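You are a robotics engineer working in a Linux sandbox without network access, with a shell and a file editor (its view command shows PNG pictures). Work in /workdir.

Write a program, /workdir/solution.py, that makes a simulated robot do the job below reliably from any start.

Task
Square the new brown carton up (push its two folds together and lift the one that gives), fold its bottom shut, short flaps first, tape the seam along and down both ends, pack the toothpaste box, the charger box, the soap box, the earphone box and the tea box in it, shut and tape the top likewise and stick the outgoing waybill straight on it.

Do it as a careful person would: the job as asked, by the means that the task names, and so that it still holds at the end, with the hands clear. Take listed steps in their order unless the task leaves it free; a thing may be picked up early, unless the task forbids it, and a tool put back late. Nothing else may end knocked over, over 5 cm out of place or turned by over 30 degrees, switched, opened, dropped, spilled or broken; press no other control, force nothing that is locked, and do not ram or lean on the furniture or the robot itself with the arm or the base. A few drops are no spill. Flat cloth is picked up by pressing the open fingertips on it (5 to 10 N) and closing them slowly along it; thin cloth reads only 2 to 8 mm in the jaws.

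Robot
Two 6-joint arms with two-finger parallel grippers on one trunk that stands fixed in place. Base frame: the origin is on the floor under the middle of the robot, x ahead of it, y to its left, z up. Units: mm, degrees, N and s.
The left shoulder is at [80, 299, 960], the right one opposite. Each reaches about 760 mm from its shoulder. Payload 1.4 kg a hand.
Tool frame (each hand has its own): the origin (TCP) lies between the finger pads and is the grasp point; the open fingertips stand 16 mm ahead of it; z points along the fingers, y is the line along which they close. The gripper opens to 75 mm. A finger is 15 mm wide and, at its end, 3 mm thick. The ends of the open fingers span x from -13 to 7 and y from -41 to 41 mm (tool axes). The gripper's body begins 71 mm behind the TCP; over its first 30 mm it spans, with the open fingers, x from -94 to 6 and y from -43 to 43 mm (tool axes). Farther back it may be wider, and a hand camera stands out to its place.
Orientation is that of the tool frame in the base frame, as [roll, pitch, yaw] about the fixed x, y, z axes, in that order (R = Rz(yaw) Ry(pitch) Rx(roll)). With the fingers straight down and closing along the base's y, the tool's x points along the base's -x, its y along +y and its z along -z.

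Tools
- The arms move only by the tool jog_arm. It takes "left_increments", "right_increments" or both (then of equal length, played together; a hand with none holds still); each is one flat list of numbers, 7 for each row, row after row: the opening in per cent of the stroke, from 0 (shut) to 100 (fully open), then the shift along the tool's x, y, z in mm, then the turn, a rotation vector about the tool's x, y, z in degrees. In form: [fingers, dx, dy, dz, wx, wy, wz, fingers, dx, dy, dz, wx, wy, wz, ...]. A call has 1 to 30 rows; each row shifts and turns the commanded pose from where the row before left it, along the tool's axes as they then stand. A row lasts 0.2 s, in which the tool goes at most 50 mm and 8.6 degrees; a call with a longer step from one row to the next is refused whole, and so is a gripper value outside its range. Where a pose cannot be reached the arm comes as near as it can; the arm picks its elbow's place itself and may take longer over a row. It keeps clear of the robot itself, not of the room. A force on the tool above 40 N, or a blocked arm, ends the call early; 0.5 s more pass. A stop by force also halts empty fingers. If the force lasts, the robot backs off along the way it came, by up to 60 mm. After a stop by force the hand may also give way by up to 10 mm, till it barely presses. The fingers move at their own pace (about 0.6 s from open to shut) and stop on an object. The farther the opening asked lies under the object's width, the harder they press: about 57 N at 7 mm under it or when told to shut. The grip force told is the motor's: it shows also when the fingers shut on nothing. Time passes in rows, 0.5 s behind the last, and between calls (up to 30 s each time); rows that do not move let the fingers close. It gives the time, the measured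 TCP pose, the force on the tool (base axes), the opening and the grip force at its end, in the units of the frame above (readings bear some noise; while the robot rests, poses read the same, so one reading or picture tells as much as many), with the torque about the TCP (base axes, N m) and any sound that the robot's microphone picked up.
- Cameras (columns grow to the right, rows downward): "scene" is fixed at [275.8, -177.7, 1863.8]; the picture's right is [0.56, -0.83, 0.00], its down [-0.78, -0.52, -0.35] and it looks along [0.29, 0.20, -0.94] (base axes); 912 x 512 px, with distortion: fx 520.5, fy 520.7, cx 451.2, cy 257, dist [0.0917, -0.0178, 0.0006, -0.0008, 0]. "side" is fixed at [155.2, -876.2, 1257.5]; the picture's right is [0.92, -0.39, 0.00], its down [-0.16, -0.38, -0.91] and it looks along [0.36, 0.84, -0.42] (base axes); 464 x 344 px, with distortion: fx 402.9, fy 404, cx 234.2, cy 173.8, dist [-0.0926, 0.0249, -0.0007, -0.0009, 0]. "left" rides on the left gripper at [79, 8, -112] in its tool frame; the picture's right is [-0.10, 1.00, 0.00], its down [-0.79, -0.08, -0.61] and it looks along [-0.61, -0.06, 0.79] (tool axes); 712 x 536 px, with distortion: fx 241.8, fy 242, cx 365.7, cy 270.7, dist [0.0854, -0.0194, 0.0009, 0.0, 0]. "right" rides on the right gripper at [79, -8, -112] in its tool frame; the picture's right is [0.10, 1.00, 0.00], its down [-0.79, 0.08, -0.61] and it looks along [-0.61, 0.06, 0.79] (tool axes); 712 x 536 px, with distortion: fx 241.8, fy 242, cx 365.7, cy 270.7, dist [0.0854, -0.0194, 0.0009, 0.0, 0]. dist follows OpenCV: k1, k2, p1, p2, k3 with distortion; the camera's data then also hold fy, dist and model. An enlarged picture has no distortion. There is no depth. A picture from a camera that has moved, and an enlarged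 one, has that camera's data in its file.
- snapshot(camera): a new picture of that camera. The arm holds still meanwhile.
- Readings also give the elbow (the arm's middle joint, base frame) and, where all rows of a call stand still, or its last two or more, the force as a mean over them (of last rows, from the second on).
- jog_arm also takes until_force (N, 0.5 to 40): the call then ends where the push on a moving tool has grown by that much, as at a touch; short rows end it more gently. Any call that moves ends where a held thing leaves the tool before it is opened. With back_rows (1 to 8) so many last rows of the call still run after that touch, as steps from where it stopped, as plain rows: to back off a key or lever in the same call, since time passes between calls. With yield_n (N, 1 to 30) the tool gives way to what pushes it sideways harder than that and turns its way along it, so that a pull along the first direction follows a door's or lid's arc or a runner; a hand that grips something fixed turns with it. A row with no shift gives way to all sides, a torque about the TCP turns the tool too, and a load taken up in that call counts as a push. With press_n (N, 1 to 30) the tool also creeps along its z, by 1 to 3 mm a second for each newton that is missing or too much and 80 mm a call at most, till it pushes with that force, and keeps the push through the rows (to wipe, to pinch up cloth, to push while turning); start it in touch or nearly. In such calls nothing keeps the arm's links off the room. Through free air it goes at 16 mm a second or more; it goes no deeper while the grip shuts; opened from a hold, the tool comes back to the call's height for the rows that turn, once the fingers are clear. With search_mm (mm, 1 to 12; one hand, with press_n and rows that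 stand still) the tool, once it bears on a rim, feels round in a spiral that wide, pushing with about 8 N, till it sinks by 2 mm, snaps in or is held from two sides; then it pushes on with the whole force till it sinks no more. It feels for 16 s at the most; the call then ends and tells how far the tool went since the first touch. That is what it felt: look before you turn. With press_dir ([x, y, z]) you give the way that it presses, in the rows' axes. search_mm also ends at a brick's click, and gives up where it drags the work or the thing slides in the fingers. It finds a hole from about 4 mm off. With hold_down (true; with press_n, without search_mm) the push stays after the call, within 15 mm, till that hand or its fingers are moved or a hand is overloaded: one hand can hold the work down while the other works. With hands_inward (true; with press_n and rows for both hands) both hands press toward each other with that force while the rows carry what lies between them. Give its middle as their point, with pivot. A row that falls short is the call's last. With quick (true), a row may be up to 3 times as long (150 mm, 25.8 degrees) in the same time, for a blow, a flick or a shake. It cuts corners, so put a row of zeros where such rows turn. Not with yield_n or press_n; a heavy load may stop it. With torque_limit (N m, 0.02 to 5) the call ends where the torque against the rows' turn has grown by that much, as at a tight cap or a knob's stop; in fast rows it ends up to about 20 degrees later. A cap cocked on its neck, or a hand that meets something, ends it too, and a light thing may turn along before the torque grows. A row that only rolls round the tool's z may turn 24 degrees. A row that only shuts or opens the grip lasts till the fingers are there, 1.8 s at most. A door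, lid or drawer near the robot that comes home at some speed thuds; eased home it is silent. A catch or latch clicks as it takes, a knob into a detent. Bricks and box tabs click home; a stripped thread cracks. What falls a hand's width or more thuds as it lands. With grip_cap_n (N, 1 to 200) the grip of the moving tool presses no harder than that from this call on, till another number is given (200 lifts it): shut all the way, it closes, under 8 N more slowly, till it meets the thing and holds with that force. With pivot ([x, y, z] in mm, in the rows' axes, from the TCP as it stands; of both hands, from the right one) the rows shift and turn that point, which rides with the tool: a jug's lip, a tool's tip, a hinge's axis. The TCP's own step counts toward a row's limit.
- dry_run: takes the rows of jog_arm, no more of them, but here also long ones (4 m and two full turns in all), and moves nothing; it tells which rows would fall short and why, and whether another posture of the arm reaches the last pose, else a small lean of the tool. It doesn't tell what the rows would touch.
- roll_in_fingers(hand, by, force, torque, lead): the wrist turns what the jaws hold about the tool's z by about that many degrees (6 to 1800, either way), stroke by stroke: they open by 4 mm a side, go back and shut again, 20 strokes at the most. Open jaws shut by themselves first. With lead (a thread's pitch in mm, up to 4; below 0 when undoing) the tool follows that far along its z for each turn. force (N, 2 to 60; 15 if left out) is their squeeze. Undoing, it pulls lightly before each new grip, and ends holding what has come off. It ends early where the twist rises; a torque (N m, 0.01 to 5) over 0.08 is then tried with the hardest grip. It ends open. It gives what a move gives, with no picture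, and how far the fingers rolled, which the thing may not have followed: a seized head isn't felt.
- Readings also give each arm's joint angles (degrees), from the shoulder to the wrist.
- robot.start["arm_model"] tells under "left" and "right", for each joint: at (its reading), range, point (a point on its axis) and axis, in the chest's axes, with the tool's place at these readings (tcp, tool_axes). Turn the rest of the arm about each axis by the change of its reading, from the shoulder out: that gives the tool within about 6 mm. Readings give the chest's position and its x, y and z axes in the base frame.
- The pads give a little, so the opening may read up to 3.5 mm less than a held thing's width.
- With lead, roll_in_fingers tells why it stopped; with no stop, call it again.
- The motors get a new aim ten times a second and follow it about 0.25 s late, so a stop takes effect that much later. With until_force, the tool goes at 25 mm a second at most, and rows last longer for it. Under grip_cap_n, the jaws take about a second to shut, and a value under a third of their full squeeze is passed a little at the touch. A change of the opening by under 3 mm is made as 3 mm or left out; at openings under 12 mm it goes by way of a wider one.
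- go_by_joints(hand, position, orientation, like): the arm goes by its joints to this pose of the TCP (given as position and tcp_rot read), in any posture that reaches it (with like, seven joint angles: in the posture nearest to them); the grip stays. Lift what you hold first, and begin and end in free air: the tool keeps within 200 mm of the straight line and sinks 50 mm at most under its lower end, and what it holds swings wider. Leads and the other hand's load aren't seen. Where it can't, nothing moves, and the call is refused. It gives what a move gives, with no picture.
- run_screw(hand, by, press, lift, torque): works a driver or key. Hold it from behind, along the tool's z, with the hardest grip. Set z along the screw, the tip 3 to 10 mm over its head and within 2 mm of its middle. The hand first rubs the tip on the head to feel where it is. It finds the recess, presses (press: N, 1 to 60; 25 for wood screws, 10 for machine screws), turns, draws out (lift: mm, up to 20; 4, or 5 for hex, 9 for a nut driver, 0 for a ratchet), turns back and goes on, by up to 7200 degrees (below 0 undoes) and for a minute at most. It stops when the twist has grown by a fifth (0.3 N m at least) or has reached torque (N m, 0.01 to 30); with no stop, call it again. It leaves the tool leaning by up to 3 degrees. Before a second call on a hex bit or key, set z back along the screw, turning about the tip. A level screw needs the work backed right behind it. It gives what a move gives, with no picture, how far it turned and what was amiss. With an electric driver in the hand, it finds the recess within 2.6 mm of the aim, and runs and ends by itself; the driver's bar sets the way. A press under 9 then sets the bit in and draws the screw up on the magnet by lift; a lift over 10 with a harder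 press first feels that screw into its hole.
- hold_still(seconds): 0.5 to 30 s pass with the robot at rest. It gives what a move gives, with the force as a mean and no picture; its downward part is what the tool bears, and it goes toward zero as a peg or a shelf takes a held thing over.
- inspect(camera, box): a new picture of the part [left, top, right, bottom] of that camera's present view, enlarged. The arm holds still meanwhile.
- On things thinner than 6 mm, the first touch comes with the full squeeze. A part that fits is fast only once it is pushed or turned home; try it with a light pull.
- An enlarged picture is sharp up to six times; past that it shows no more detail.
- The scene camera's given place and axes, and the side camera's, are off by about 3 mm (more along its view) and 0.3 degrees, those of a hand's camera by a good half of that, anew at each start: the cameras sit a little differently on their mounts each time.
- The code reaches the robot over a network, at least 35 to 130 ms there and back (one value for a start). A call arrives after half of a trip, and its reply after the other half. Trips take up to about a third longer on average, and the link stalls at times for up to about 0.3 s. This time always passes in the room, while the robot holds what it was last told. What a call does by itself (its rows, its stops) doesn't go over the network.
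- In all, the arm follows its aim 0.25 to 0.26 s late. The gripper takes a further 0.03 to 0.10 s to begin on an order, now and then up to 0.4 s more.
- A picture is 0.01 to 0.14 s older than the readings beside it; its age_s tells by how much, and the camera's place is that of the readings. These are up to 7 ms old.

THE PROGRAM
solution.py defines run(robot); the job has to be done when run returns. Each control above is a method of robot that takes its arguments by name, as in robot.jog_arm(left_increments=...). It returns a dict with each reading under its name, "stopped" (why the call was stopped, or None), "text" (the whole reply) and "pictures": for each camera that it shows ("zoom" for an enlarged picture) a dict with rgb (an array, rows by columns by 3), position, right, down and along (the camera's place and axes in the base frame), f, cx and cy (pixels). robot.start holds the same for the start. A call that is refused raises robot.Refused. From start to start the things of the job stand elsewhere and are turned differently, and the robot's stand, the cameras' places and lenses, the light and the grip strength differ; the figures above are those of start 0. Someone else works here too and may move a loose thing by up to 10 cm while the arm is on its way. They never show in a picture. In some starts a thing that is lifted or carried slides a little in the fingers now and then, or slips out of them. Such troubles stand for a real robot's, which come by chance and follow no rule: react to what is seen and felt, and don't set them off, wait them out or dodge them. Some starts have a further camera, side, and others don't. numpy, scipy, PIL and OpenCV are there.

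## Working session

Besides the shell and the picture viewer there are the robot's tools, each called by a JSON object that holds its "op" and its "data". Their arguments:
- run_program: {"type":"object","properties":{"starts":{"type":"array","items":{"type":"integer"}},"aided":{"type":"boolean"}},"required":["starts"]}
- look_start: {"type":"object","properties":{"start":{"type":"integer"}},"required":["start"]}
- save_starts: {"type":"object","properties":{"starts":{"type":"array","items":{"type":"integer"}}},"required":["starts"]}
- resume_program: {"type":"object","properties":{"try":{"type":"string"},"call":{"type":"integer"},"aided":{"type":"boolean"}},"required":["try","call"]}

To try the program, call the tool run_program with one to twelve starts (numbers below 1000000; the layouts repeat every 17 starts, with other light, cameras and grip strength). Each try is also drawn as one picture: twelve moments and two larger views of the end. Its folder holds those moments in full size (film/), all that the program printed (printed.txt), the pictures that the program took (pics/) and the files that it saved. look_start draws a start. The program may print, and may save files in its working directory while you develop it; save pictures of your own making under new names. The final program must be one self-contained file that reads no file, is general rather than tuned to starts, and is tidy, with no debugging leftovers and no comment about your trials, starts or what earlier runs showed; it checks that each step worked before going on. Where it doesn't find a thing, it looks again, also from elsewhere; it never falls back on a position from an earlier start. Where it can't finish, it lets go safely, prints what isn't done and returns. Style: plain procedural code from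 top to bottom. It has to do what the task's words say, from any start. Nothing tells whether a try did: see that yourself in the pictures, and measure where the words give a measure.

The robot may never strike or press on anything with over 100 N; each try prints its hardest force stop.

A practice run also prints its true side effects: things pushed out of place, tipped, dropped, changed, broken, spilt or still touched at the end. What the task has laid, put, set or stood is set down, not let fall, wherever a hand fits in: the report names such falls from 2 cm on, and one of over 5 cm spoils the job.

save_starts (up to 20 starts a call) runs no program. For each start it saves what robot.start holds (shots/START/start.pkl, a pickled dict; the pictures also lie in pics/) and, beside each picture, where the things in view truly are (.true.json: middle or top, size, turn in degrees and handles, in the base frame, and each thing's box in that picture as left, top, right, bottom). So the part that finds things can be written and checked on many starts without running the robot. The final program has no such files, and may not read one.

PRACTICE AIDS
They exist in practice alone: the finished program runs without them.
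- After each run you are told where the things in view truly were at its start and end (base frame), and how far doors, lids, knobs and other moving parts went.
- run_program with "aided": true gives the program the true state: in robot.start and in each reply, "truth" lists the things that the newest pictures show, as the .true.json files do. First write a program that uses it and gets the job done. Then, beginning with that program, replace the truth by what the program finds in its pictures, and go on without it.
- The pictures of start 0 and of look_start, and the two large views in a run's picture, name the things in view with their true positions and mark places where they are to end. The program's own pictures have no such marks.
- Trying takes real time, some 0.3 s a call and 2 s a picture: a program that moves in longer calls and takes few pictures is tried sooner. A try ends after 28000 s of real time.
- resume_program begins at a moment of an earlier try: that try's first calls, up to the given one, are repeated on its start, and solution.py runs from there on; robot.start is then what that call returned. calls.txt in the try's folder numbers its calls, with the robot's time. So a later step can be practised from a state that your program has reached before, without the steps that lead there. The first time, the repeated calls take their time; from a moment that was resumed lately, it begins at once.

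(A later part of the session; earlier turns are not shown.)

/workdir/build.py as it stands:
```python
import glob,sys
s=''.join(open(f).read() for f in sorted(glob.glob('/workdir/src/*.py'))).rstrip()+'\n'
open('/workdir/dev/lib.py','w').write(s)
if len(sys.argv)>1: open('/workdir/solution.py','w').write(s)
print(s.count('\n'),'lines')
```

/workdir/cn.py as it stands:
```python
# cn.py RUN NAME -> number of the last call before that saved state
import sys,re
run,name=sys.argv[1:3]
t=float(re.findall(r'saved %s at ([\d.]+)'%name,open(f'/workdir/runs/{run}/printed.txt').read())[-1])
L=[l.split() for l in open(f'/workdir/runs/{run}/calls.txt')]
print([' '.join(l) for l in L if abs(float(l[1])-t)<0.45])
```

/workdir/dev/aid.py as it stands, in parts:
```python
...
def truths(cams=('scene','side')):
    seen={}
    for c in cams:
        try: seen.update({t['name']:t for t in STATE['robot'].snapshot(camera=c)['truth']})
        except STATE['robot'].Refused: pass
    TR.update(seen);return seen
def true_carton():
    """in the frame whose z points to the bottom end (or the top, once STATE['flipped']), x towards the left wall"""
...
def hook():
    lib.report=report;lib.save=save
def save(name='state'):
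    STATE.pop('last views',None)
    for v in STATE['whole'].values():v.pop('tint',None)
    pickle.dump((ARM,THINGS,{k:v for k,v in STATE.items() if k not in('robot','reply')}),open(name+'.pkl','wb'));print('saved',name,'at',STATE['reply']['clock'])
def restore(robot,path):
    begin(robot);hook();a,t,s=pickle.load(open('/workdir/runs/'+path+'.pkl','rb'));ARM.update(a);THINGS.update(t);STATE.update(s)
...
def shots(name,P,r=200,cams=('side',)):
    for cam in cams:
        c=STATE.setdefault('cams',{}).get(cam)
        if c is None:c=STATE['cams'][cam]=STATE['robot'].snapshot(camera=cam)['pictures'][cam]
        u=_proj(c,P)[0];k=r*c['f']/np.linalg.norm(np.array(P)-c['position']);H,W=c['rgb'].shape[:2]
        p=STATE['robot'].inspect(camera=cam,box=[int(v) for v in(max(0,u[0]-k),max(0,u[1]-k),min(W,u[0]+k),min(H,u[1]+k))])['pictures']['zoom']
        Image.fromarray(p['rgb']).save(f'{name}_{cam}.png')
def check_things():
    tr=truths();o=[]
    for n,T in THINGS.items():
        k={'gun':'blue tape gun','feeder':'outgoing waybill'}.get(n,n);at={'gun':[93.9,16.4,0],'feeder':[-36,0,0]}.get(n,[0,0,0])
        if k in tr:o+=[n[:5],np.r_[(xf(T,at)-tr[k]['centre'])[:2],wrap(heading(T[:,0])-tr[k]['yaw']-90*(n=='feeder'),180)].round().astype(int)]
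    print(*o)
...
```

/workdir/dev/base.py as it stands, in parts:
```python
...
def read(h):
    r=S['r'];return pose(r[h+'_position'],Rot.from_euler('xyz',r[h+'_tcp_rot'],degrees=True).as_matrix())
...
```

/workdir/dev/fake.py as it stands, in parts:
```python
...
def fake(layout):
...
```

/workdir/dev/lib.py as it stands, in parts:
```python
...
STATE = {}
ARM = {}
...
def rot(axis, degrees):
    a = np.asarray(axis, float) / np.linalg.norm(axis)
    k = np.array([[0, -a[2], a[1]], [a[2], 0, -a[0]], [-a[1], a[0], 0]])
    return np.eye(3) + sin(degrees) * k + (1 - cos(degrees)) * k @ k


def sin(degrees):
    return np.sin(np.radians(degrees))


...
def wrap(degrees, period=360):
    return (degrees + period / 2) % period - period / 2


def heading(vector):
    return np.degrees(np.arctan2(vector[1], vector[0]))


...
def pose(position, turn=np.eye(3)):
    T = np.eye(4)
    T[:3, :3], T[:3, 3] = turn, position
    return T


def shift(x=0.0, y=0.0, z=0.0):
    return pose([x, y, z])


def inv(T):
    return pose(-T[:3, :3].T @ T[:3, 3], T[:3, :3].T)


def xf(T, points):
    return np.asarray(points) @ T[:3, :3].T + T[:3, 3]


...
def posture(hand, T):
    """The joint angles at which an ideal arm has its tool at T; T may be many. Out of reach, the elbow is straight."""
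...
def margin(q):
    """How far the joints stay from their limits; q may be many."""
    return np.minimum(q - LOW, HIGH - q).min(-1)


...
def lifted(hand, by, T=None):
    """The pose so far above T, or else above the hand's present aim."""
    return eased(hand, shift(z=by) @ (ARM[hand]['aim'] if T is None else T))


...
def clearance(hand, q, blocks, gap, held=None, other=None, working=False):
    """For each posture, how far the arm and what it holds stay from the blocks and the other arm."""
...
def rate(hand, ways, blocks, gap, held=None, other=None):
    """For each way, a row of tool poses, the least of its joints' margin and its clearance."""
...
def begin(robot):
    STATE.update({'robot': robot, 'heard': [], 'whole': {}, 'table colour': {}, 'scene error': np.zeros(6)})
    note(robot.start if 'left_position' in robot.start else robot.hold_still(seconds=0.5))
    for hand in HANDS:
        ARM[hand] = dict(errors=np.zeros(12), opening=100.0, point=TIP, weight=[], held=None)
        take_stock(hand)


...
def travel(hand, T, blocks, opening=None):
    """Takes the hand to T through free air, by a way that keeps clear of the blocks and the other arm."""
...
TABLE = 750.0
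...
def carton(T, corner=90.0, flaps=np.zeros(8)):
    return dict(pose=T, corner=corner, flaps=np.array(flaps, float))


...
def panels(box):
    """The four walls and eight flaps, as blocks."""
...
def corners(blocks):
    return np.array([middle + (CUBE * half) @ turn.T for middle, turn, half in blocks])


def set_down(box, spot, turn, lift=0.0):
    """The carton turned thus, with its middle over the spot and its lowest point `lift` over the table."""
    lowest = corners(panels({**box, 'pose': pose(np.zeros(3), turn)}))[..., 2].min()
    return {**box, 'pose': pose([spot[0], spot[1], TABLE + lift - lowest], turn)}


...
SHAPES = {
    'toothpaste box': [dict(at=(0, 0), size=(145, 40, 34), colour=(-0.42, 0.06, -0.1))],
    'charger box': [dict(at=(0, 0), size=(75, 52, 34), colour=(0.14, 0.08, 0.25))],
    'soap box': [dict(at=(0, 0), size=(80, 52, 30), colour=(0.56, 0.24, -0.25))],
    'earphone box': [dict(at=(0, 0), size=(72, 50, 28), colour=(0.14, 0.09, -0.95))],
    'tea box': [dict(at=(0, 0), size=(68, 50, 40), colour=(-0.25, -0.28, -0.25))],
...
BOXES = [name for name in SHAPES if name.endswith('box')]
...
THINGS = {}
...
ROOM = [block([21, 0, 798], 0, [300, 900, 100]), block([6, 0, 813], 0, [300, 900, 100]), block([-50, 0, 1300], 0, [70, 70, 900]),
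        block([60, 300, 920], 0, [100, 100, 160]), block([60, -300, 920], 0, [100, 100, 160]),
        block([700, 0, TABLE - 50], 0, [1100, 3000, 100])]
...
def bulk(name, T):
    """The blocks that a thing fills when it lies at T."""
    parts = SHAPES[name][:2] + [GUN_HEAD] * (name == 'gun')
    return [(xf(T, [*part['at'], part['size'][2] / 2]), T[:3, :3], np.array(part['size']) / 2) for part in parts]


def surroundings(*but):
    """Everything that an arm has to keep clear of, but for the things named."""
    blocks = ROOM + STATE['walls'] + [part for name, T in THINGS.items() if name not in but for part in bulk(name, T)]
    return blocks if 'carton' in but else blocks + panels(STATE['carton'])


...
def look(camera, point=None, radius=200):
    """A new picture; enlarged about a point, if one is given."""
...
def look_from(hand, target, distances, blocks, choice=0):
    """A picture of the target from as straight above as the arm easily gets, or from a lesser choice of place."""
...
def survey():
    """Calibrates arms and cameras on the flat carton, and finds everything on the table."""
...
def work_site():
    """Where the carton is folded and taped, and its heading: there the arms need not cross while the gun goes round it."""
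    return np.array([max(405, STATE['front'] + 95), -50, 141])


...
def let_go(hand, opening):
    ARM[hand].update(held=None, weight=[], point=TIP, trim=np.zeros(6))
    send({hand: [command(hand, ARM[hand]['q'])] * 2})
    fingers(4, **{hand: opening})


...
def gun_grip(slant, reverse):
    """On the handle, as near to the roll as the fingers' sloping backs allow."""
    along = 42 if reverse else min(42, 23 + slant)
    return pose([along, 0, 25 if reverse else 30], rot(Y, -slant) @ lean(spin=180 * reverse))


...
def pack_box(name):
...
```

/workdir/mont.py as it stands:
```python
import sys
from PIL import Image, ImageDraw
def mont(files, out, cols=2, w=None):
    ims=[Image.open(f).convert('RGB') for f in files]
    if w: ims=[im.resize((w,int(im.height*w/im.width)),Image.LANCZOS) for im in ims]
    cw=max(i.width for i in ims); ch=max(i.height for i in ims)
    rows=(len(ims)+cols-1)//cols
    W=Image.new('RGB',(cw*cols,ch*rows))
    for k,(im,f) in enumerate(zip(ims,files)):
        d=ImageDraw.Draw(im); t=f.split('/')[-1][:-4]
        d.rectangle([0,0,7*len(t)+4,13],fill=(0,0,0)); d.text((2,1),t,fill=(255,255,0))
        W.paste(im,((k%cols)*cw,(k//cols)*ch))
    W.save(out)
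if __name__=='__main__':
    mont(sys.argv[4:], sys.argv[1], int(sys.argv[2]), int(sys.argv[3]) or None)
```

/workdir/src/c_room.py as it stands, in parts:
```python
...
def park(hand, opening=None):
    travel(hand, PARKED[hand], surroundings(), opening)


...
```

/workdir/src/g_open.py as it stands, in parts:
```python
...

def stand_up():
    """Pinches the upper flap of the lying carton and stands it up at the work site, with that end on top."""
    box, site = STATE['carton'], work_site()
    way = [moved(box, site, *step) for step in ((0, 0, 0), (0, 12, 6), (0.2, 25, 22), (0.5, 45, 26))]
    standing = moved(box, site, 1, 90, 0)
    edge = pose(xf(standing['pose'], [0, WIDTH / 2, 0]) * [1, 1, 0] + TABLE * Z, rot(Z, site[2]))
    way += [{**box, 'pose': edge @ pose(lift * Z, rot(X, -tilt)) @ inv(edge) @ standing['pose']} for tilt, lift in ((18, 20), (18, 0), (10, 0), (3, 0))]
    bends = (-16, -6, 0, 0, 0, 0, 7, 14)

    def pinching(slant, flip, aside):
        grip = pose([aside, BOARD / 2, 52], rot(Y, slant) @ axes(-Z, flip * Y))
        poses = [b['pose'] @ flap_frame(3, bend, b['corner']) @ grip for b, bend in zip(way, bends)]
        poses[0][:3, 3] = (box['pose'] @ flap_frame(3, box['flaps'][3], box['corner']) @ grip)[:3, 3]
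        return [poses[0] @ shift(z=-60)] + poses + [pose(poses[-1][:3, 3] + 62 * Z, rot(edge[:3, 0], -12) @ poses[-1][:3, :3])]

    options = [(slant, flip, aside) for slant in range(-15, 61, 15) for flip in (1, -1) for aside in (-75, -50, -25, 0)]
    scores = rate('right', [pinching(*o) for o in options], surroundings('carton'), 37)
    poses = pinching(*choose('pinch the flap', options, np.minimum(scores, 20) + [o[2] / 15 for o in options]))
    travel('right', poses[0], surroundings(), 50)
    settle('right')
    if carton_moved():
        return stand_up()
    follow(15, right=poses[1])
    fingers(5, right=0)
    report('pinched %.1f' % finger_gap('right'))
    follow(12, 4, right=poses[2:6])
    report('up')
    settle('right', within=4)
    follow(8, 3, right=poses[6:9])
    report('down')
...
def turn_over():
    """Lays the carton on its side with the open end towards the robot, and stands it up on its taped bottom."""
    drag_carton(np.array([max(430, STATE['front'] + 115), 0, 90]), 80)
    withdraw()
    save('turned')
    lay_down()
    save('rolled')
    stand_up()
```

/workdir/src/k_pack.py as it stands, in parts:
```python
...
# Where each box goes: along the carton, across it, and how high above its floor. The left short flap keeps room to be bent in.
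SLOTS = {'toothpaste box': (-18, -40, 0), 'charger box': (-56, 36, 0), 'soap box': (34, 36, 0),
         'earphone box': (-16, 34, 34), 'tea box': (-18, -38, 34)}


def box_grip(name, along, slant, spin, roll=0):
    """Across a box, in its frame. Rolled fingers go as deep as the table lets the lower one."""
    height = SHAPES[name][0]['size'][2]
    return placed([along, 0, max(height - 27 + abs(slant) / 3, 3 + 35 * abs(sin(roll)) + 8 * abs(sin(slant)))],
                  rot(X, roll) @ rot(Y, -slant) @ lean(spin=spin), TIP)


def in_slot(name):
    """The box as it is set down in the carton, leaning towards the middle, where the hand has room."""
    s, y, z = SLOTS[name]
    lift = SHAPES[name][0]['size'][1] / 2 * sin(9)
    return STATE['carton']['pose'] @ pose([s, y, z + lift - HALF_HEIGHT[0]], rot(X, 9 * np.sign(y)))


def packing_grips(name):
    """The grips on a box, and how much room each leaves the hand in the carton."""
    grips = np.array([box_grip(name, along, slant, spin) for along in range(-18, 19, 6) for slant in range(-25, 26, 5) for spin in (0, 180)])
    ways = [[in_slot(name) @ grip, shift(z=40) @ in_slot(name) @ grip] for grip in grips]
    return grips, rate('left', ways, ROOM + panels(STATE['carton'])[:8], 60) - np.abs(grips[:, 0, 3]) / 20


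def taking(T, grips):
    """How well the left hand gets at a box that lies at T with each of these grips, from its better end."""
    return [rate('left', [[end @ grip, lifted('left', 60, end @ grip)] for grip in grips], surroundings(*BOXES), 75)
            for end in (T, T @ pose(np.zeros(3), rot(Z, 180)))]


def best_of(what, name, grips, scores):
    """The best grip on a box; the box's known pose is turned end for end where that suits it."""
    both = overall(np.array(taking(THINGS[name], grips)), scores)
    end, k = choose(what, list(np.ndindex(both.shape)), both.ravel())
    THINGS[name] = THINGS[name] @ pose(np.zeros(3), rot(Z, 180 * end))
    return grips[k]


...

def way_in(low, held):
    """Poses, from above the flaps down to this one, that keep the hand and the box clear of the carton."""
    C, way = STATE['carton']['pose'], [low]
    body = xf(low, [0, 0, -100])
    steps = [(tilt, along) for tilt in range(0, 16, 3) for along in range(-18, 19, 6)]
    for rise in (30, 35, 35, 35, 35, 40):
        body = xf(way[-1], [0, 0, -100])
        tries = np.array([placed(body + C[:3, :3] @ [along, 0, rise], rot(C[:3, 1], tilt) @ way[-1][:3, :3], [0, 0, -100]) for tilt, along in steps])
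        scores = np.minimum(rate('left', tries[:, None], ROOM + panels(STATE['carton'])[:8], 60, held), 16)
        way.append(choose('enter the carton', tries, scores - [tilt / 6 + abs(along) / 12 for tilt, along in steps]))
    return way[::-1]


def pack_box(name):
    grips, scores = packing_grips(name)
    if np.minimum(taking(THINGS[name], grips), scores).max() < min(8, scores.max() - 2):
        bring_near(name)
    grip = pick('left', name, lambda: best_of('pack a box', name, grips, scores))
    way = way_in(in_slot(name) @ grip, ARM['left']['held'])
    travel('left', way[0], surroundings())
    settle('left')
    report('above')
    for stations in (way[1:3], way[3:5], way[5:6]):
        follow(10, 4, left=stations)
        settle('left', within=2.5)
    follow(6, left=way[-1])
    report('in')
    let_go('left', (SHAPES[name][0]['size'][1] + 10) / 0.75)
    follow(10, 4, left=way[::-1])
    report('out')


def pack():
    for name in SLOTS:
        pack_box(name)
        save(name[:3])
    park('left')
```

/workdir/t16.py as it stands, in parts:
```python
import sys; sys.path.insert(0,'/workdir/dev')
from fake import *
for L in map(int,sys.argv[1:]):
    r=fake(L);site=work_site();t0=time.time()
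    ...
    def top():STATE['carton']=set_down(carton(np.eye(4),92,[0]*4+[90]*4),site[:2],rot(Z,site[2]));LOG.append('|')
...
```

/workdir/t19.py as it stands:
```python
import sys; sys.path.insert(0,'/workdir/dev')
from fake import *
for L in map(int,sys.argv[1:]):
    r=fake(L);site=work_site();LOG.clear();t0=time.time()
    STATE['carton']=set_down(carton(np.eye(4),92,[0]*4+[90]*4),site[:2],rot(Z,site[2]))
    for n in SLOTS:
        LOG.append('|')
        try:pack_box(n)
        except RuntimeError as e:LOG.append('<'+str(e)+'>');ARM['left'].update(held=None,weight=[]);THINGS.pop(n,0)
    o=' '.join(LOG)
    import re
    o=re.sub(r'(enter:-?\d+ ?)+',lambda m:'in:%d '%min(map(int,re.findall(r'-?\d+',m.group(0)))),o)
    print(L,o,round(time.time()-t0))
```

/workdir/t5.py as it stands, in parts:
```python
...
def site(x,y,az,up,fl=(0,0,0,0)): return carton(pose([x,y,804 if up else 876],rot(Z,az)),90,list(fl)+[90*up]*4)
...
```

```bash
cd /workdir; python3 - <<'E'
import re
p='src/k_pack.py';s=open(p).read()
s=s.replace("""SLOTS = {'toothpaste box': (-18, -40, 0), 'charger box': (-56, 36, 0), 'soap box': (34, 36, 0),
         'earphone box': (-16, 34, 34), 'tea box': (-18, -38, 34)}
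""","""SLOTS = {'toothpaste box': (-20, -37, 0), 'charger box': (23, 31, 0), 'soap box': (-63, 31, 0),
         'earphone box': (-26, 30, 34), 'tea box': (-22, -32, 34)}
PACKING_LEAN = 12
""")
s=s.replace("* sin(9)","* sin(PACKING_LEAN)").replace("rot(X, 9 * np.sign(y))","rot(X, PACKING_LEAN * np.sign(y))")
s=s.replace("""    grips = np.array([box_grip(name, along, slant, spin) for along in range(-18, 19, 6) for slant in range(-25, 26, 5) for spin in (0, 180)])
    ways = [[in_slot(name) @ grip, shift(z=40) @ in_slot(name) @ grip] for grip in grips]
    return grips, rate('left', ways, ROOM + panels(STATE['carton'])[:8], 60) - np.abs(grips[:, 0, 3]) / 20
""","""    length, width, _ = SHAPES[name][0]['size']
    grips = np.array([box_grip(name, along, slant, spin) for along in np.linspace(-1, 1, 11) * min(length / 2 - 13, 30)
                      for slant in range(-25, 26, 5) for spin in (0, 180)])
    ways = [[in_slot(name) @ grip, shift(z=25) @ in_slot(name) @ grip] for grip in grips]
    return grips, rate('left', ways, ROOM + panels(STATE['carton'])[:8], width + 8) - np.abs(grips[:, 0, 3]) / 20
""")
s=s.replace("""def taking(T, grips):
    \"\"\"How well the left hand gets at a box that lies at T with each of these grips, from its better end.\"\"\"
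    return [rate('left', [[end @ grip, lifted('left', 60, end @ grip)] for grip in grips], surroundings(*BOXES), 75)
            for end in (T, T @ pose(np.zeros(3), rot(Z, 180)))]
""","""def taking(name, grips):
    \"\"\"How well the left hand gets at a box with each of these grips, from either end.\"\"\"
    return [rate('left', [[end @ grip, lifted('left', 60, end @ grip)] for grip in grips], surroundings(name), 75)
            for end in (THINGS[name], THINGS[name] @ pose(np.zeros(3), rot(Z, 180)))]
""")
s=s.replace("taking(THINGS[name], grips)","taking(name, grips)")
s=s.replace("""    body = xf(low, [0, 0, -100])
    steps""","""    steps""")
s=s.replace("def way_in(low, held):","def way_in(low, gap):").replace("[:8], 60, held), 16)","[:8], gap, ARM['left']['held']), 16)")
s=s.replace("way = way_in(in_slot(name) @ grip, ARM['left']['held'])","gap = SHAPES[name][0]['size'][1] + 9\n    way = way_in(in_slot(name) @ grip, gap)").replace("let_go('left', (SHAPES[name][0]['size'][1] + 10) / 0.75)","let_go('left', gap / 0.75)")
open(p,'w').write(s)
p='src/g_open.py';s=open(p).read()
s=s.replace("""def stand_up():
    \"\"\"Pinches the upper flap of the lying carton and stands it up at the work site, with that end on top.\"\"\"""","""def stand_up(last_bend):
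    \"\"\"Pinches the upper flap of the lying carton and stands it up at the work site. Bending the flap in eases a high reach.\"\"\"""")
s=s.replace("bends = (-16, -6, 0, 0, 0, 0, 7, 14)","bends = (-16, -6, 0, 0, 0, 0, last_bend / 2, last_bend)")
s=s.replace("return stand_up()","return stand_up(last_bend)").replace("    save('rolled')\n    stand_up()","    save('rolled')\n    stand_up(0)")
open(p,'w').write(s)
E
sed -i 's/stand_up()/stand_up(14)/' t16.py; python3 build.py; python3 -W ignore t19.py 0 2 9 5
```

```text
1815 lines
0 | pack:9 in:10 | pack:-0 in:0 | pack:9 in:8 | fetch:12 put:21 pack:10 in:11 | fetch:8 put:28 pack:10 in:13  4
2 | pack:9 in:10 | fetch:6 put:28 pack:0 in:0 | pack:9 in:8 | fetch:12 put:21 pack:10 in:11 | pack:10 in:13  4
9 | fetch:7 put:28 pack:9 in:10 | pack:0 in:0 | pack:9 in:8 | pack:9 in:11 | pack:10 in:13  4
5 | fetch:13 put:28 pack:9 in:10 | pack:0 in:0 | pack:9 in:8 | pack:10 in:11 | pack:7 in:12  4
```

```bash
cd /workdir; cat > t20.py <<'E'
import sys; sys.path.insert(0,'/workdir/dev')
from fake import *
r=fake(0);site=work_site()
for st in (site,site+[-30,30,0],site+[-30,60,-10]):
  STATE['carton']=set_down(carton(np.eye(4),90,[0]*4+[90]*4),st[:2],rot(Z,st[2]))
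  C=STATE['carton']['pose']
  print(st)
  for sp in (180,0):
    for sl in range(-20,21,5):
        o=[]
        for s in range(-50,31,10):
            T=C@pose([s,31,5-47],rot(X,12))@box_grip('charger box',0,sl,sp)
            q=posture('left',np.array([T,shift(z=25)@T]))
            o.append('%3d/%3d'%(margin(q).min(),clearance('left',q,ROOM+panels(STATE['carton'])[:8],60,None,None,True).min()))
        if sp==180 or sl==0:print(sp,'%3d'%sl,*o)
E
python3 -W ignore t20.py
```

```text
[407 -50 141]
180 -20  29/  4  34/  5  39/ -4  44/-14  48/-22  52/-12  56/ -9  58/ -8  60/ -2
180 -15  12/ -5  20/  4  27/  4  33/ -5  38/-15  43/-21  47/-11  49/ -8  51/ -8
180 -10 -14/-10  -4/ -5  10/  4  18/  3  25/ -6  31/-16  37/-21  40/-11  42/ -8
180  -5 -14/  1 -14/  1 -14/  2 -14/  5   7/  4  17/ -5  24/-15  29/-22  32/-12
180   0 -14/  4 -14/  4 -14/  4 -14/  4 -14/  3 -14/  3   5/ -4  15/-13  21/-23
180   5 -14/ -4 -14/ -4 -14/ -4 -14/ -5 -14/ -5 -14/ -5 -14/ -5 -14/ -5   2/-12
180  10 -14/-12 -14/-12 -14/-12 -14/-12 -14/-11 -14/-11 -14/-11 -14/-11 -14/-11
180  15 -14/-18 -14/-18 -14/-18 -14/-18 -14/-18 -14/-18 -14/-18 -14/-19 -14/-19
180  20 -14/-22 -14/-22 -14/-22 -14/-22 -14/-22 -14/-22 -14/-22 -14/-22 -14/-21
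0   0 -56/ -5 -56/-13 -56/-23 -56/-14 -56/ -4 -56/  5 -55/  7 -55/ -2 -55/-12
[377 -20 141]
180 -20  49/  4  53/  5  57/ -4  58/-14  60/-22  61/-12  63/ -9  64/ -8  63/ -2
180 -15  39/ -5  44/  4  48/  4  49/ -5  51/-15  53/-21  54/-11  56/ -8  57/ -8
180 -10  27/-13  33/ -5  38/  4  40/  3  42/ -6  44/-16  46/-21  47/-11  49/ -8
180  -5  10/-23  18/-13  25/ -4  30/  5  32/  4  35/ -5  37/-15  39/-22  40/-12
180   0 -14/-23 -14/-22   8/-13  17/ -3  22/  6  25/  6  27/ -3  30/-13  32/-23
180   5 -14/-16 -14/-16 -14/-15 -14/-14   5/ -4  13/  5  17/  7  20/ -2  22/-12
180  10 -14/ -5 -14/ -5 -14/ -5 -14/ -5 -14/ -5 -14/ -4   3/  5   8/  9  12/  0
180  15 -14/  0 -14/  0 -14/  1 -14/  1 -14/  1 -14/  1 -14/  2 -14/  2  -1/  8
180  20 -14/  5 -14/  5 -14/  5 -14/  5 -14/  5 -14/  5 -14/  6 -14/  6 -14/  6
0   0 -56/ -5 -56/-13 -56/-23 -56/-14 -56/ -4 -56/  5 -55/  7 -55/ -2 -55/-12
[377  10 131]
180 -20  53/  4  55/  5  56/ -4  58/-14  59/-22  60/-12  62/ -9  61/ -8  58/ -2
180 -15  44/ -5  46/  4  48/  4  49/ -5  51/-15  52/-21  53/-11  55/ -8  56/ -8
180 -10  34/-13  37/ -5  39/  4  40/  3  42/ -6  44/-16  45/-21  47/-11  48/ -8
180  -5  23/-23  26/-13  29/ -4  31/  5  33/  4  35/ -5  37/-15  39/-22  40/-12
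180   0   3/-19  14/-23  18/-13  21/ -3  24/  6  26/  6  28/ -3  30/-13  32/-23
180   5 -14/-20 -14/-20   0/-23   9/-14  13/ -4  16/  5  19/  7  21/ -2  23/-12
180  10 -14/-22 -14/-22 -14/-22 -14/-21  -1/-14   4/ -4   8/  5  12/  9  14/  0
180  15 -14/-16 -14/-15 -14/-15 -14/-14 -14/-14 -14/-13  -5/ -7   0/  2   4/  8
180  20 -15/-12 -15/-12 -15/-12 -16/-11 -16/-11 -16/-11 -16/-11 -16/-10  -8/ -3
0   0 -54/ -5 -54/-13 -53/-23 -53/-14 -53/ -4 -53/  5 -53/  7 -52/ -2 -52/-12
```

```bash
cd /workdir; python3 - <<'E'
p='src/k_pack.py';s=open(p).read()
s=s.replace("np.linspace(-1, 1, 11) * min(length / 2 - 13, 30)","np.linspace(-1, 1, 11) * min(length / 2 - 9, 30)").replace("for slant in range(-25, 26, 5) for spin in (0, 180)])","for slant in np.arange(-22.5, 23, 2.5) for spin in (0, 180)])")
s=s.replace("'charger box': (23, 31, 0), 'soap box': (-63, 31, 0)","'charger box': (21, 31, 0), 'soap box': (-64, 31, 0)")
open(p,'w').write(s)
E
python3 build.py; python3 -W ignore t19.py 0 2 9 5 16; python3 cn.py 092_start0 rolled
cat > solution.py <<'E'
import sys; sys.path.insert(0,'/workdir/dev')
from aid import *
def run(robot):
    restore(robot,'092_start0/rolled')
    stand_up(0)
    save('upright')
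    check_things()
    try:
        pack()
    finally:
        shots('packed',STATE['carton']['pose'][:3,3],170,('scene',))
E
```

```text
1815 lines
0 | pack:9 in:10 | fetch:13 put:28 pack:2 in:5 | pack:8 in:7 | fetch:12 put:21 pack:9 in:12 | fetch:8 put:28 pack:9 in:13  7
2 | pack:10 in:8 | fetch:6 put:28 pack:2 in:6 | pack:8 in:7 | fetch:12 put:21 pack:9 in:12 | pack:9 in:13  6
9 | fetch:7 put:28 pack:10 in:8 | pack:2 in:6 | pack:8 in:7 | pack:9 in:10 | pack:9 in:13  5
5 | fetch:13 put:28 pack:10 in:8 | fetch:13 put:28 pack:2 in:6 | pack:8 in:7 | pack:9 in:12 | pack:8 in:13  6
16 | pack:9 in:8 | pack:2 in:6 | pack:6 in:6 | fetch:12 put:21 pack:9 in:12 | fetch:8 put:28 pack:9 in:13  5
['532 702.1 s jog_arm', '533 702.2 s inspect', '534 702.4 s snapshot', '535 702.5 s snapshot']
```

{"op": "resume_program", "data": {"try": "092_start0", "call": 535, "aided": true}}

```text
start 0: the program crashed; ended at 783 s after 68 calls; force stops 0; side effects: none; picture: runs/093_start0/film.png
truly, at the start (base frame, mm): new brown carton middle [505.0, 99.0, 752.0], turned -68.0 degrees; toothpaste box middle [484.0, 305.0, 767.0], turned -7.0 degrees; new brown carton inside top [463.0, 82.0, 828.0], turned -68.0 degrees; charger box middle [617.0, 342.0, 767.0], turned -9.0 degrees; soap box middle [493.0, 398.0, 765.0], turned 154.0 degrees; earphone box middle [725.0, 379.0, 764.0], turned 6.0 degrees; tea box middle [676.0, 196.0, 770.0], turned 105.0 degrees; outgoing waybill middle [545.0, -448.0, 825.0], turned -69.0 degrees; new brown carton front bottom flap middle [422.0, 66.0, 752.0], turned to 0.0 degrees (shut 90.0, open 0.0); new brown carton left bottom flap middle [413.0, 100.0, 758.0], turned to 0.0 degrees (shut 90.0, open 0.0); new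 brown carton back bottom flap middle [478.0, -74.0, 761.0], turned to 0.0 degrees (shut 90.0, open 0.0); new brown carton left wall middle [492.0, 131.0, 758.0], turned to 2.0 degrees (shut 90.0, open 0.0); new brown carton right bottom flap middle [495.0, -105.0, 754.0], turned to -0.0 degrees (shut 90.0, open 0.0); door lever middle [189.0, 572.0, 1021.0], turned to -0.0 degrees (shut 0.0, open 40.0); new brown carton left top flap middle [571.0, 163.0, 758.0], turned to 0.0 degrees (shut 90.0, open 0.0); new brown carton back wall middle [560.0, -41.0, 761.0], turned to 178.0 degrees (shut 90.0, open 0.0)
truly, at the end (base frame, mm): new brown carton middle [466.0, 17.0, 802.0], turned -39.0 degrees; toothpaste box middle [460.0, -35.0, 774.0], turned -37.0 degrees; new brown carton inside top [418.0, -43.0, 758.0], turned -39.0 degrees; charger box middle [617.0, 342.0, 767.0], turned -9.0 degrees; soap box middle [493.0, 398.0, 765.0], turned 154.0 degrees; earphone box middle [725.0, 379.0, 764.0], turned 6.0 degrees; tea box middle [676.0, 196.0, 770.0], turned 105.0 degrees; outgoing waybill middle [545.0, -448.0, 825.0], turned -69.0 degrees; leaflet middle [880.0, 67.0, 883.0], turned -96.0 degrees; new brown carton front top flap middle [466.0, 17.0, 891.0], turned to -0.4 degrees (shut 90.0, open 0.0); new brown carton right top flap middle [507.0, -115.0, 887.0], turned to -0.2 degrees (shut 90.0, open 0.0); new brown carton right wall middle [507.0, -115.0, 802.0], turned to 87.5 degrees (shut 90.0, open 0.0); new brown carton back top flap middle [375.0, -106.0, 891.0], turned to 1.0 degrees (shut 90.0, open 0.0); new brown carton front bottom flap middle [442.0, -13.0, 752.0], turned to 90.2 degrees (shut 90.0, open 0.0); new brown carton right bottom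 flap middle [477.0, -92.0, 756.0], turned to 89.9 degrees (shut 90.0, open 0.0); blue tape gun middle [405.0, -308.0, 779.0], turned -69.0 degrees
truly, parts that move: new brown carton front bottom flap turns from 90 (shut) to 0 (open) degrees: 0 at the start, 0 to 90.3 on the way, 90.2 at the end; new brown carton left bottom flap turns from 90 (shut) to 0 (open) degrees: 0 at the start, 0 to 90.6 on the way, 89.9 at the end; new brown carton back bottom flap turns from 90 (shut) to 0 (open) degrees: 0 at the start, 0 to 90.4 on the way, 90.2 at the end; new brown carton left wall turns from 90 (shut) to 0 (open) degrees: 2 at the start, 2 to 87.5 on the way, 87.5 at the end; new brown carton right bottom flap turns from 90 (shut) to 0 (open) degrees: -0 at the start, -0 to 92.6 on the way, 89.9 at the end; door lever turns from 0 (shut) to 40 (open) degrees: -0 at the start, -0 to -0 on the way, -0 at the end; new brown carton left top flap turns from 90 (shut) to 0 (open) degrees: 0 at the start, 0 to 1 on the way, 1 at the end; new brown carton back wall turns from 90 (shut) to 0 (open) degrees: 178 at the start, 92.5 to 178 on the way, 92.5 at the end
] az 141 xz -0 Z [  0   1 100] fl [ 0  1  1 -1 91 90 90 90] [-1 -1  1] [-1  3  0] give 4 4
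saved upright at 731.0
tooth [-6  1 -1] charg [ 162 -459    3] soap  [ 2 -2 -1] earph [-8 -3  0] tea b [-12 -13   0] feede [-10  -4  -1] gun [-17 -15  -1]
  near toothpaste box 0.53 [ 6. -2.] 0
pack a box 10 (1, 41)
  near toothpaste box 0.51 [ -2. -14.] 0
  gap 39.6 [-0.2 -0.7 -1.2]
enter the carton 10 10
enter the carton 10 3
enter the carton 16 4
enter the carton 16 3
enter the carton 15 11
enter the carton 14 18
above th 92.5 [420 -45 802] az 141 xz -0 Z [  0   0 100] fl [ 0  1  1  0 90 90 90 90] [ 2 -1  5] [-3  3  0] give 15 3
in th 92.5 [420 -45 803] az 141 xz 0 Z [  0   0 100] fl [ 0  1  1  0 90 90 90 90] [ 3 -6  6] [-3  3  0] give 9 3
out th 92.5 [420 -45 802] az 141 xz -0 Z [  0   0 100] fl [ 0  1  1  0 90 90 90 90] [ 2 -4  6] [-3  3  0] give 6 3
saved too at 775.2
  near charger box 0.25 [-98. 126.] 36
  near charger box 0.68 [-2. -2.] 0
fetch a box -22 (0, 162)
Traceback (most recent call last):
  File "solution.py", line 9, in run
    pack()
    ~~~~^^
  File "/workdir/dev/lib.py", line 1813, in pack
    pack_box(name)
    ~~~~~~~~^^^^^^
  File "/workdir/dev/lib.py", line 1794, in pack_box
    bring_near(name)
    ~~~~~~~~~~^^^^^^
  File "/workdir/dev/lib.py", line 1768, in bring_near
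    grip = pick('left', name, lambda: best_of('fetch a box', name, grips, [12 - abs(roll) / 3 - abs(slant) / 30 for slant, _, roll in options]))
  File "/workdir/dev/lib.py", line 1528, in pick
    grip = best_grip()
  File "/workdir/dev/lib.py", line 1768, in <lambda>
    grip = pick('left', name, lambda: best_of('fetch a box', name, grips, [12 - abs(roll) / 3 - abs(slant) / 30 for slant, _, roll in options]))
                                      ~~~~~~~^^^^^^^^^^^^^^^^^^^^^^^^^^^^^^^^^^^^^^^^^^^^^^^^^^^^^^^^^^^^^^^^^^^^^^^^^^^^^^^^^^^^^^^^^^^^^^^^^^
  File "/workdir/dev/lib.py", line 1759, in best_of
    end, k = choose(what, list(np.ndindex(both.shape)), both.ravel())
             ~~~~~~^^^^^^^^^^^^^^^^^^^^^^^^^^^^^^^^^^^^^^^^^^^^^^^^^^
  File "/workdir/dev/lib.py", line 591, in choose
    fail(f'no room to {what}')
    ~~~~^^^^^^^^^^^^^^^^^^^^^^
  File "/workdir/dev/lib.py", line 104, in fail
    raise RuntimeError(why)
RuntimeError: no room to fetch a box
```

```bash
cd /workdir; python3 cn.py 093_start0 too; cat >> dev/aid.py <<'E'
def fix_things(names=None,limit=30):
    tr=truths()
    for n in names or BOXES:
        if n in tr and n in THINGS and np.linalg.norm(THINGS[n][:2,3]-tr[n]['centre'][:2])>limit:
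            THINGS[n]=pose([*tr[n]['centre'][:2],TABLE],rot(Z,tr[n]['yaw']));print('fixed',n)
def inside():
    b=true_carton();tr=truths(('scene','left'));C=inv(b['pose'])
    print('inside',*[(n[:3],(xf(C,tr[n]['centre'])+[0,0,47]).round().astype(int).tolist(),round(wrap(tr[n]['yaw']-heading(b['pose'][:3,0]),180)),tr[n].get('tilt')) for n in BOXES if n in tr and n not in THINGS])
E
cat > solution.py <<'E'
import sys; sys.path.insert(0,'/workdir/dev')
from aid import *
def run(robot):
    restore(robot,'093_start0/too')
    fix_things()
    try:
        for n in BOXES[1:]:
            pack_box(n);save(n[:3]);inside()
        park('left')
        save('packed')
    finally:
        inside()
        shots('packed',STATE['carton']['pose'][:3,3],170,('scene',))
E
sed -i "s/    print(what, round(scores\[best\]).*/    if 'enter' not in what: print(what, round(scores[best]), options[best] if np.ndim(options[best]) < 2 else best)/" src/c_room.py; python3 build.py
```

```text
['591 775.2 s jog_arm', '592 775.3 s snapshot', '593 775.4 s snapshot']
1815 lines
```

{"op": "resume_program", "data": {"try": "093_start0", "call": 593, "aided": true}}

```text
start 0: the program crashed; ended at 889 s after 102 calls; force stops 0; side effects: none; picture: runs/094_start0/film.png
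truly, at the start (base frame, mm): new brown carton middle [505.0, 99.0, 752.0], turned -68.0 degrees; toothpaste box middle [484.0, 305.0, 767.0], turned -7.0 degrees; new brown carton inside top [463.0, 82.0, 828.0], turned -68.0 degrees; charger box middle [617.0, 342.0, 767.0], turned -9.0 degrees; soap box middle [493.0, 398.0, 765.0], turned 154.0 degrees; earphone box middle [725.0, 379.0, 764.0], turned 6.0 degrees; tea box middle [676.0, 196.0, 770.0], turned 105.0 degrees; outgoing waybill middle [545.0, -448.0, 825.0], turned -69.0 degrees; new brown carton front bottom flap middle [422.0, 66.0, 752.0], turned to 0.0 degrees (shut 90.0, open 0.0); new brown carton left bottom flap middle [413.0, 100.0, 758.0], turned to 0.0 degrees (shut 90.0, open 0.0); new brown carton back bottom flap middle [478.0, -74.0, 761.0], turned to 0.0 degrees (shut 90.0, open 0.0); new brown carton left wall middle [492.0, 131.0, 758.0], turned to 2.0 degrees (shut 90.0, open 0.0); new brown carton right bottom flap middle [495.0, -105.0, 754.0], turned to -0.0 degrees (shut 90.0, open 0.0); door lever middle [189.0, 572.0, 1021.0], turned to -0.0 degrees (shut 0.0, open 40.0); new brown carton left top flap middle [571.0, 163.0, 758.0], turned to 0.0 degrees (shut 90.0, open 0.0); new brown carton back wall middle [560.0, -41.0, 761.0], turned to 178.0 degrees (shut 90.0, open 0.0)
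truly, at the end (base frame, mm): new brown carton middle [468.0, 19.0, 802.0], turned -39.0 degrees; toothpaste box middle [462.0, -33.0, 774.0], turned -37.0 degrees; new brown carton inside top [419.0, -40.0, 758.0], turned -39.0 degrees; charger box middle [390.0, -54.0, 773.0], turned 140.0 degrees; soap box middle [493.0, 398.0, 765.0], turned 154.0 degrees; earphone box middle [725.0, 379.0, 764.0], turned 6.0 degrees; tea box middle [676.0, 196.0, 770.0], turned 105.0 degrees; outgoing waybill middle [545.0, -448.0, 825.0], turned -69.0 degrees; new brown carton back top flap middle [376.0, -103.0, 891.0], turned to 1.0 degrees (shut 90.0, open 0.0); blue tape gun middle [405.0, -308.0, 779.0], turned -69.0 degrees; new brown carton back wall middle [376.0, -104.0, 802.0], turned to 92.5 degrees (shut 90.0, open 0.0); door lever middle [189.0, 572.0, 1021.0], turned to -0.0 degrees (shut 0.0, open 40.0); new brown carton left top flap middle [335.0, 28.0, 887.0], turned to 1.0 degrees (shut 90.0, open 0.0); new brown carton right top flap middle [509.0, -113.0, 887.0], turned to -0.2 degrees (shut 90.0, open 0.0); new brown carton back bottom flap middle [400.0, -74.0, 752.0], turned to 90.1 degrees (shut 90.0, open 0.0); new brown carton front top flap middle [468.0, 20.0, 891.0], turned to -0.4 degrees (shut 90.0, open 0.0)
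truly, parts that move: new brown carton front bottom flap turns from 90 (shut) to 0 (open) degrees: 0 at the start, 0 to 90.3 on the way, 90.2 at the end; new brown carton left bottom flap turns from 90 (shut) to 0 (open) degrees: 0 at the start, 0 to 90 on the way, 89.9 at the end; new brown carton back bottom flap turns from 90 (shut) to 0 (open) degrees: 0 at the start, 0 to 90.2 on the way, 90.1 at the end; new brown carton left wall turns from 90 (shut) to 0 (open) degrees: 2 at the start, 2 to 87.5 on the way, 87.5 at the end; new brown carton right bottom flap turns from 90 (shut) to 0 (open) degrees: -0 at the start, -0 to 90.8 on the way, 89.9 at the end; door lever turns from 0 (shut) to 40 (open) degrees: -0 at the start, -0 to -0 on the way, -0 at the end; new brown carton left top flap turns from 90 (shut) to 0 (open) degrees: 0 at the start, 0 to 1 on the way, 1 at the end; new brown carton back wall turns from 90 (shut) to 0 (open) degrees: 178 at the start, 92.5 to 178 on the way, 92.5 at the end
fixed charger box
  near charger box 0.8 [-6. -6.] 0
fetch a box 13 (0, 214)
  near charger box 0.55 [ -6. -18.] 0
  gap 51.3 [9.6 2.4 6.4]
put a box down 28 38
  near charger box 0.72 [-2. -6.] 18
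pack a box 2 (0, 15)
  near charger box 0.58 [6. 6.] -9
  gap 51.7 [ 1.2  0.5 -0. ]
above th 92.5 [420 -45 802] az 141 xz -0 Z [  0   0 100] fl [ 0  1  1  0 90 90 90 90] [1 0 0] [-4  3  0] give 6 2
in th 92.5 [420 -45 803] az 141 xz -0 Z [  0   0 100] fl [ 0  1  1  0 90 90 90 90] [ 3 -3  8] [-4  4  0] give 14 2
out th 92.5 [422 -42 802] az 141 xz -0 Z [  0   0 100] fl [ 0  1  1  0 90 90 90 90] [-2  0  2] [-4  4  0] give 6 2
saved cha at 856.9
inside ('too', [-25, -33, 19], 2, 0) ('cha', [17, 29, 17], -1, 4)
  near soap box 0.41 [-6.  2.] 0
pack a box 8 (1, 347)
  near soap box 0.6 [ 14. -14.] 72
  near soap box 0.59 [-2. 22.] -90
pack a box 8 (0, 347)
  near soap box 0.6 [ 10. -14.] 72
  near soap box 0.55 [-2. 22.] -81
pack a box 8 (0, 347)
  near soap box 0.6 [ 10. -14.] 72
  near soap box 0.59 [-2. 22.] -90
pack a box 8 (0, 347)
  near soap box 0.6 [ 14. -14.] 72
inside ('too', [-25, -33, 19], 2, 0) ('cha', [17, 29, 17], -1, 4)
Traceback (most recent call last):
  File "solution.py", line 8, in run
    pack_box(n);save(n[:3]);inside()
    ~~~~~~~~^^^
  File "/workdir/dev/lib.py", line 1795, in pack_box
    grip = pick('left', name, lambda: best_of('pack a box', name, grips, scores))
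  File "/workdir/dev/lib.py", line 1548, in pick
    fail(f'the {name} cannot be gripped')
    ~~~~^^^^^^^^^^^^^^^^^^^^^^^^^^^^^^^^^
  File "/workdir/dev/lib.py", line 104, in fail
    raise RuntimeError(why)
RuntimeError: the soap box cannot be gripped
```

```bash
cd /workdir; ls runs/094_start0/pics | tail -40 | tr '\n' ' '; ls runs/094_start0/pics/*left*.png | head -40 | tr '\n' ' '
```

```text
724_left.json 724_left.png 725_scene.json 725_scene.png 728_left.json 728_left.png 729_scene.json 729_scene.png 732_left.json 732_left.png 733_scene.json 733_scene.png 736_left.json 736_left.png 737_scene.json 737_scene.png 740_left.json 740_left.png 741_scene.json 741_scene.png 744_left.json 744_left.png 745_scene.json 745_scene.png 748_left.json 748_left.png 749_scene.json 749_scene.png 750_scene.json 750_scene.png 751_side.json 751_side.png 752_scene.json 752_scene.png 753_left.json 753_left.png 754_scene.json 754_scene.png 755_zoom.json 755_zoom.png runs/094_start0/pics/658_left.png runs/094_start0/pics/662_left.png runs/094_start0/pics/682_left.png runs/094_start0/pics/686_left.png runs/094_start0/pics/717_left.png runs/094_start0/pics/720_left.png runs/094_start0/pics/724_left.png runs/094_start0/pics/728_left.png runs/094_start0/pics/732_left.png runs/094_start0/pics/736_left.png runs/094_start0/pics/740_left.png runs/094_start0/pics/744_left.png runs/094_start0/pics/748_left.png runs/094_start0/pics/753_left.png 
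```

```bash
cd /workdir; cd runs/094_start0/pics; python3 /workdir/mont.py /workdir/view/m.png 2 712 724_left.png 728_left.png 658_left.png 755_zoom.png
```

```text
(no output)
```

View /workdir/view/m.png

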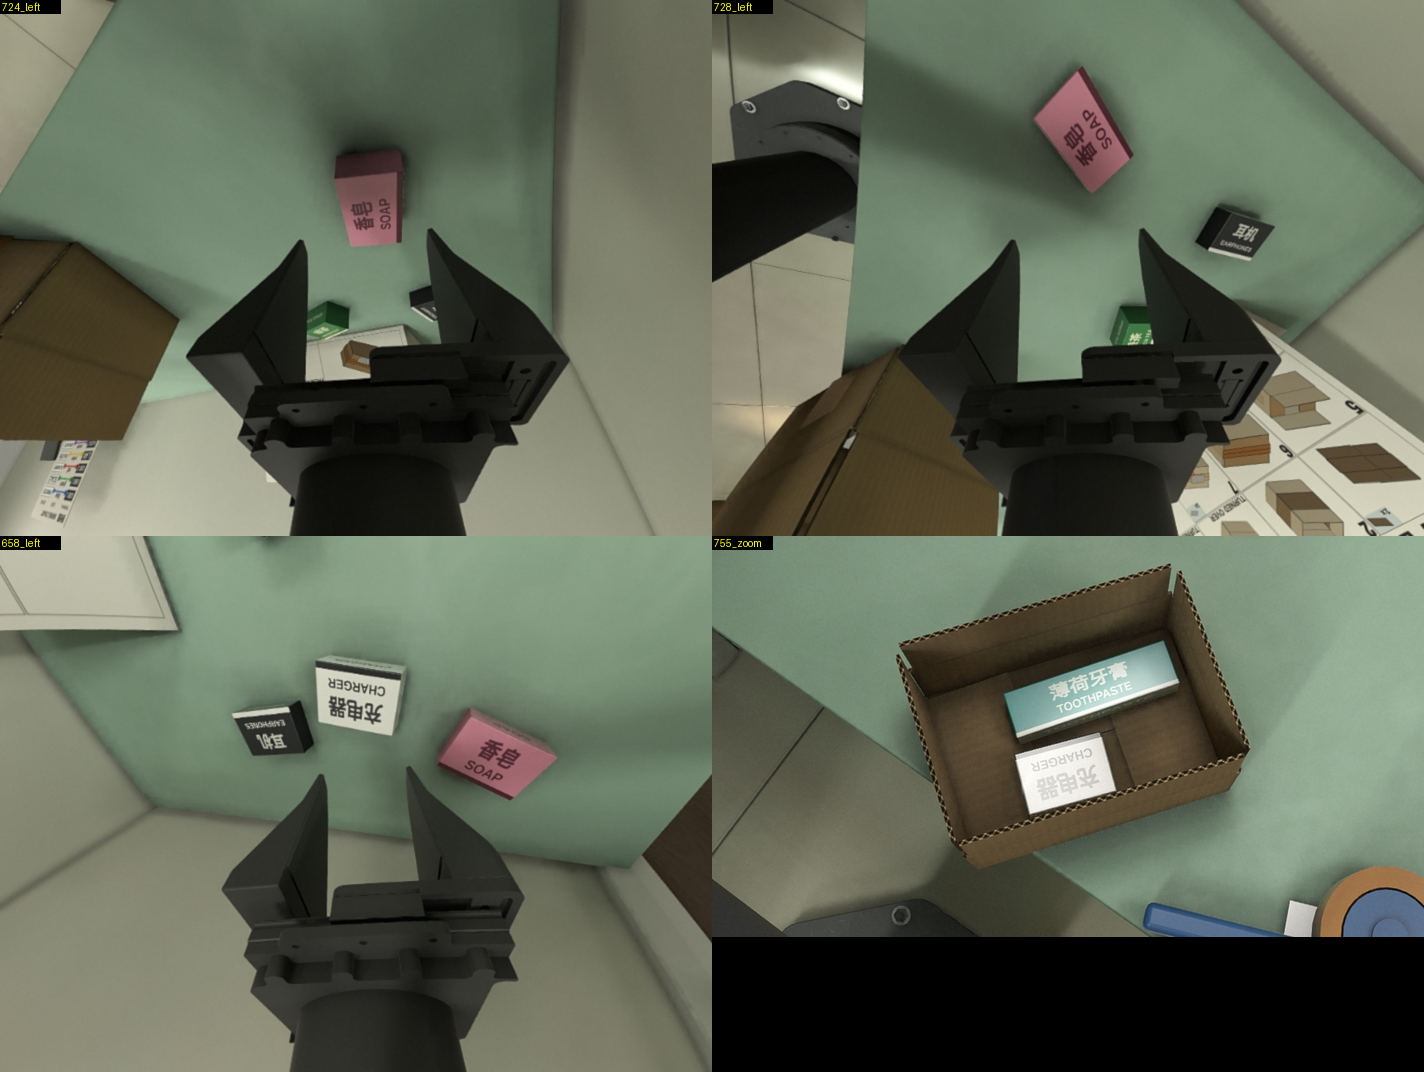

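```bash
cd /workdir; df -h . | tail -1; du -sh runs
cat > solution.py <<'E'
import sys; sys.path.insert(0,'/workdir/dev')
from aid import *
def run(robot):
    begin(robot);hook();lib.print=lambda *a:0
    survey()
    close,wide=STATE.pop('views')
    tr={t['name']:t for t in robot.start['truth']};tr.update(truths())
    found=dict(THINGS);near={}
    for n in SHAPES:
        k={'gun':'blue tape gun','feeder':'outgoing waybill'}.get(n,n)
        if k not in tr:continue
        at={'gun':[93.9,16.4,0],'feeder':[-36,0,0]}.get(n,[0,0,0]);R=rot(Z,tr[k]['yaw']+90*(n=='feeder'))
        if n in BOXES:THINGS[n]=pose([*tr[k]['centre'][:2],TABLE],R)
    for n in SHAPES:
        hand='left' if n in BOXES else 'right'
        if n not in THINGS:continue
        try:
            middle=corners(bulk(n,THINGS[n])).mean((0,1))
            near[n]=look_from(hand,middle,(260,300,340),surroundings(),0)
            if n!='feeder':
                grips=[box_grip(n,0,sl,sp) for sl in range(-60,61,10) for sp in (0,180)] if n in BOXES else [gun_grip(30,False)]
                sc=rate(hand,[[lifted(hand,85,THINGS[n]@g)] for g in grips],surroundings(),75)
                if sc.max()>0:
                    travel(hand,lifted(hand,85,THINGS[n]@grips[np.argmax(np.minimum(sc,15)+np.array([-g[2,2] for g in grips])*5)]),surroundings(),100)
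                    near[n]+=[look(hand)]+[look('scene')]*(n in('gun','soap box','tea box'))
        except RuntimeError as e:print(n,e)
    for v in close+wide+sum(near.values(),[]):v.pop('tint',None)
    pickle.dump((close,wide,near,tr,found),open('data.pkl','wb'))
    save('state')
E
```

```text
/dev/vda        252G  4.0G   78G   5% /
2.4G	runs
```

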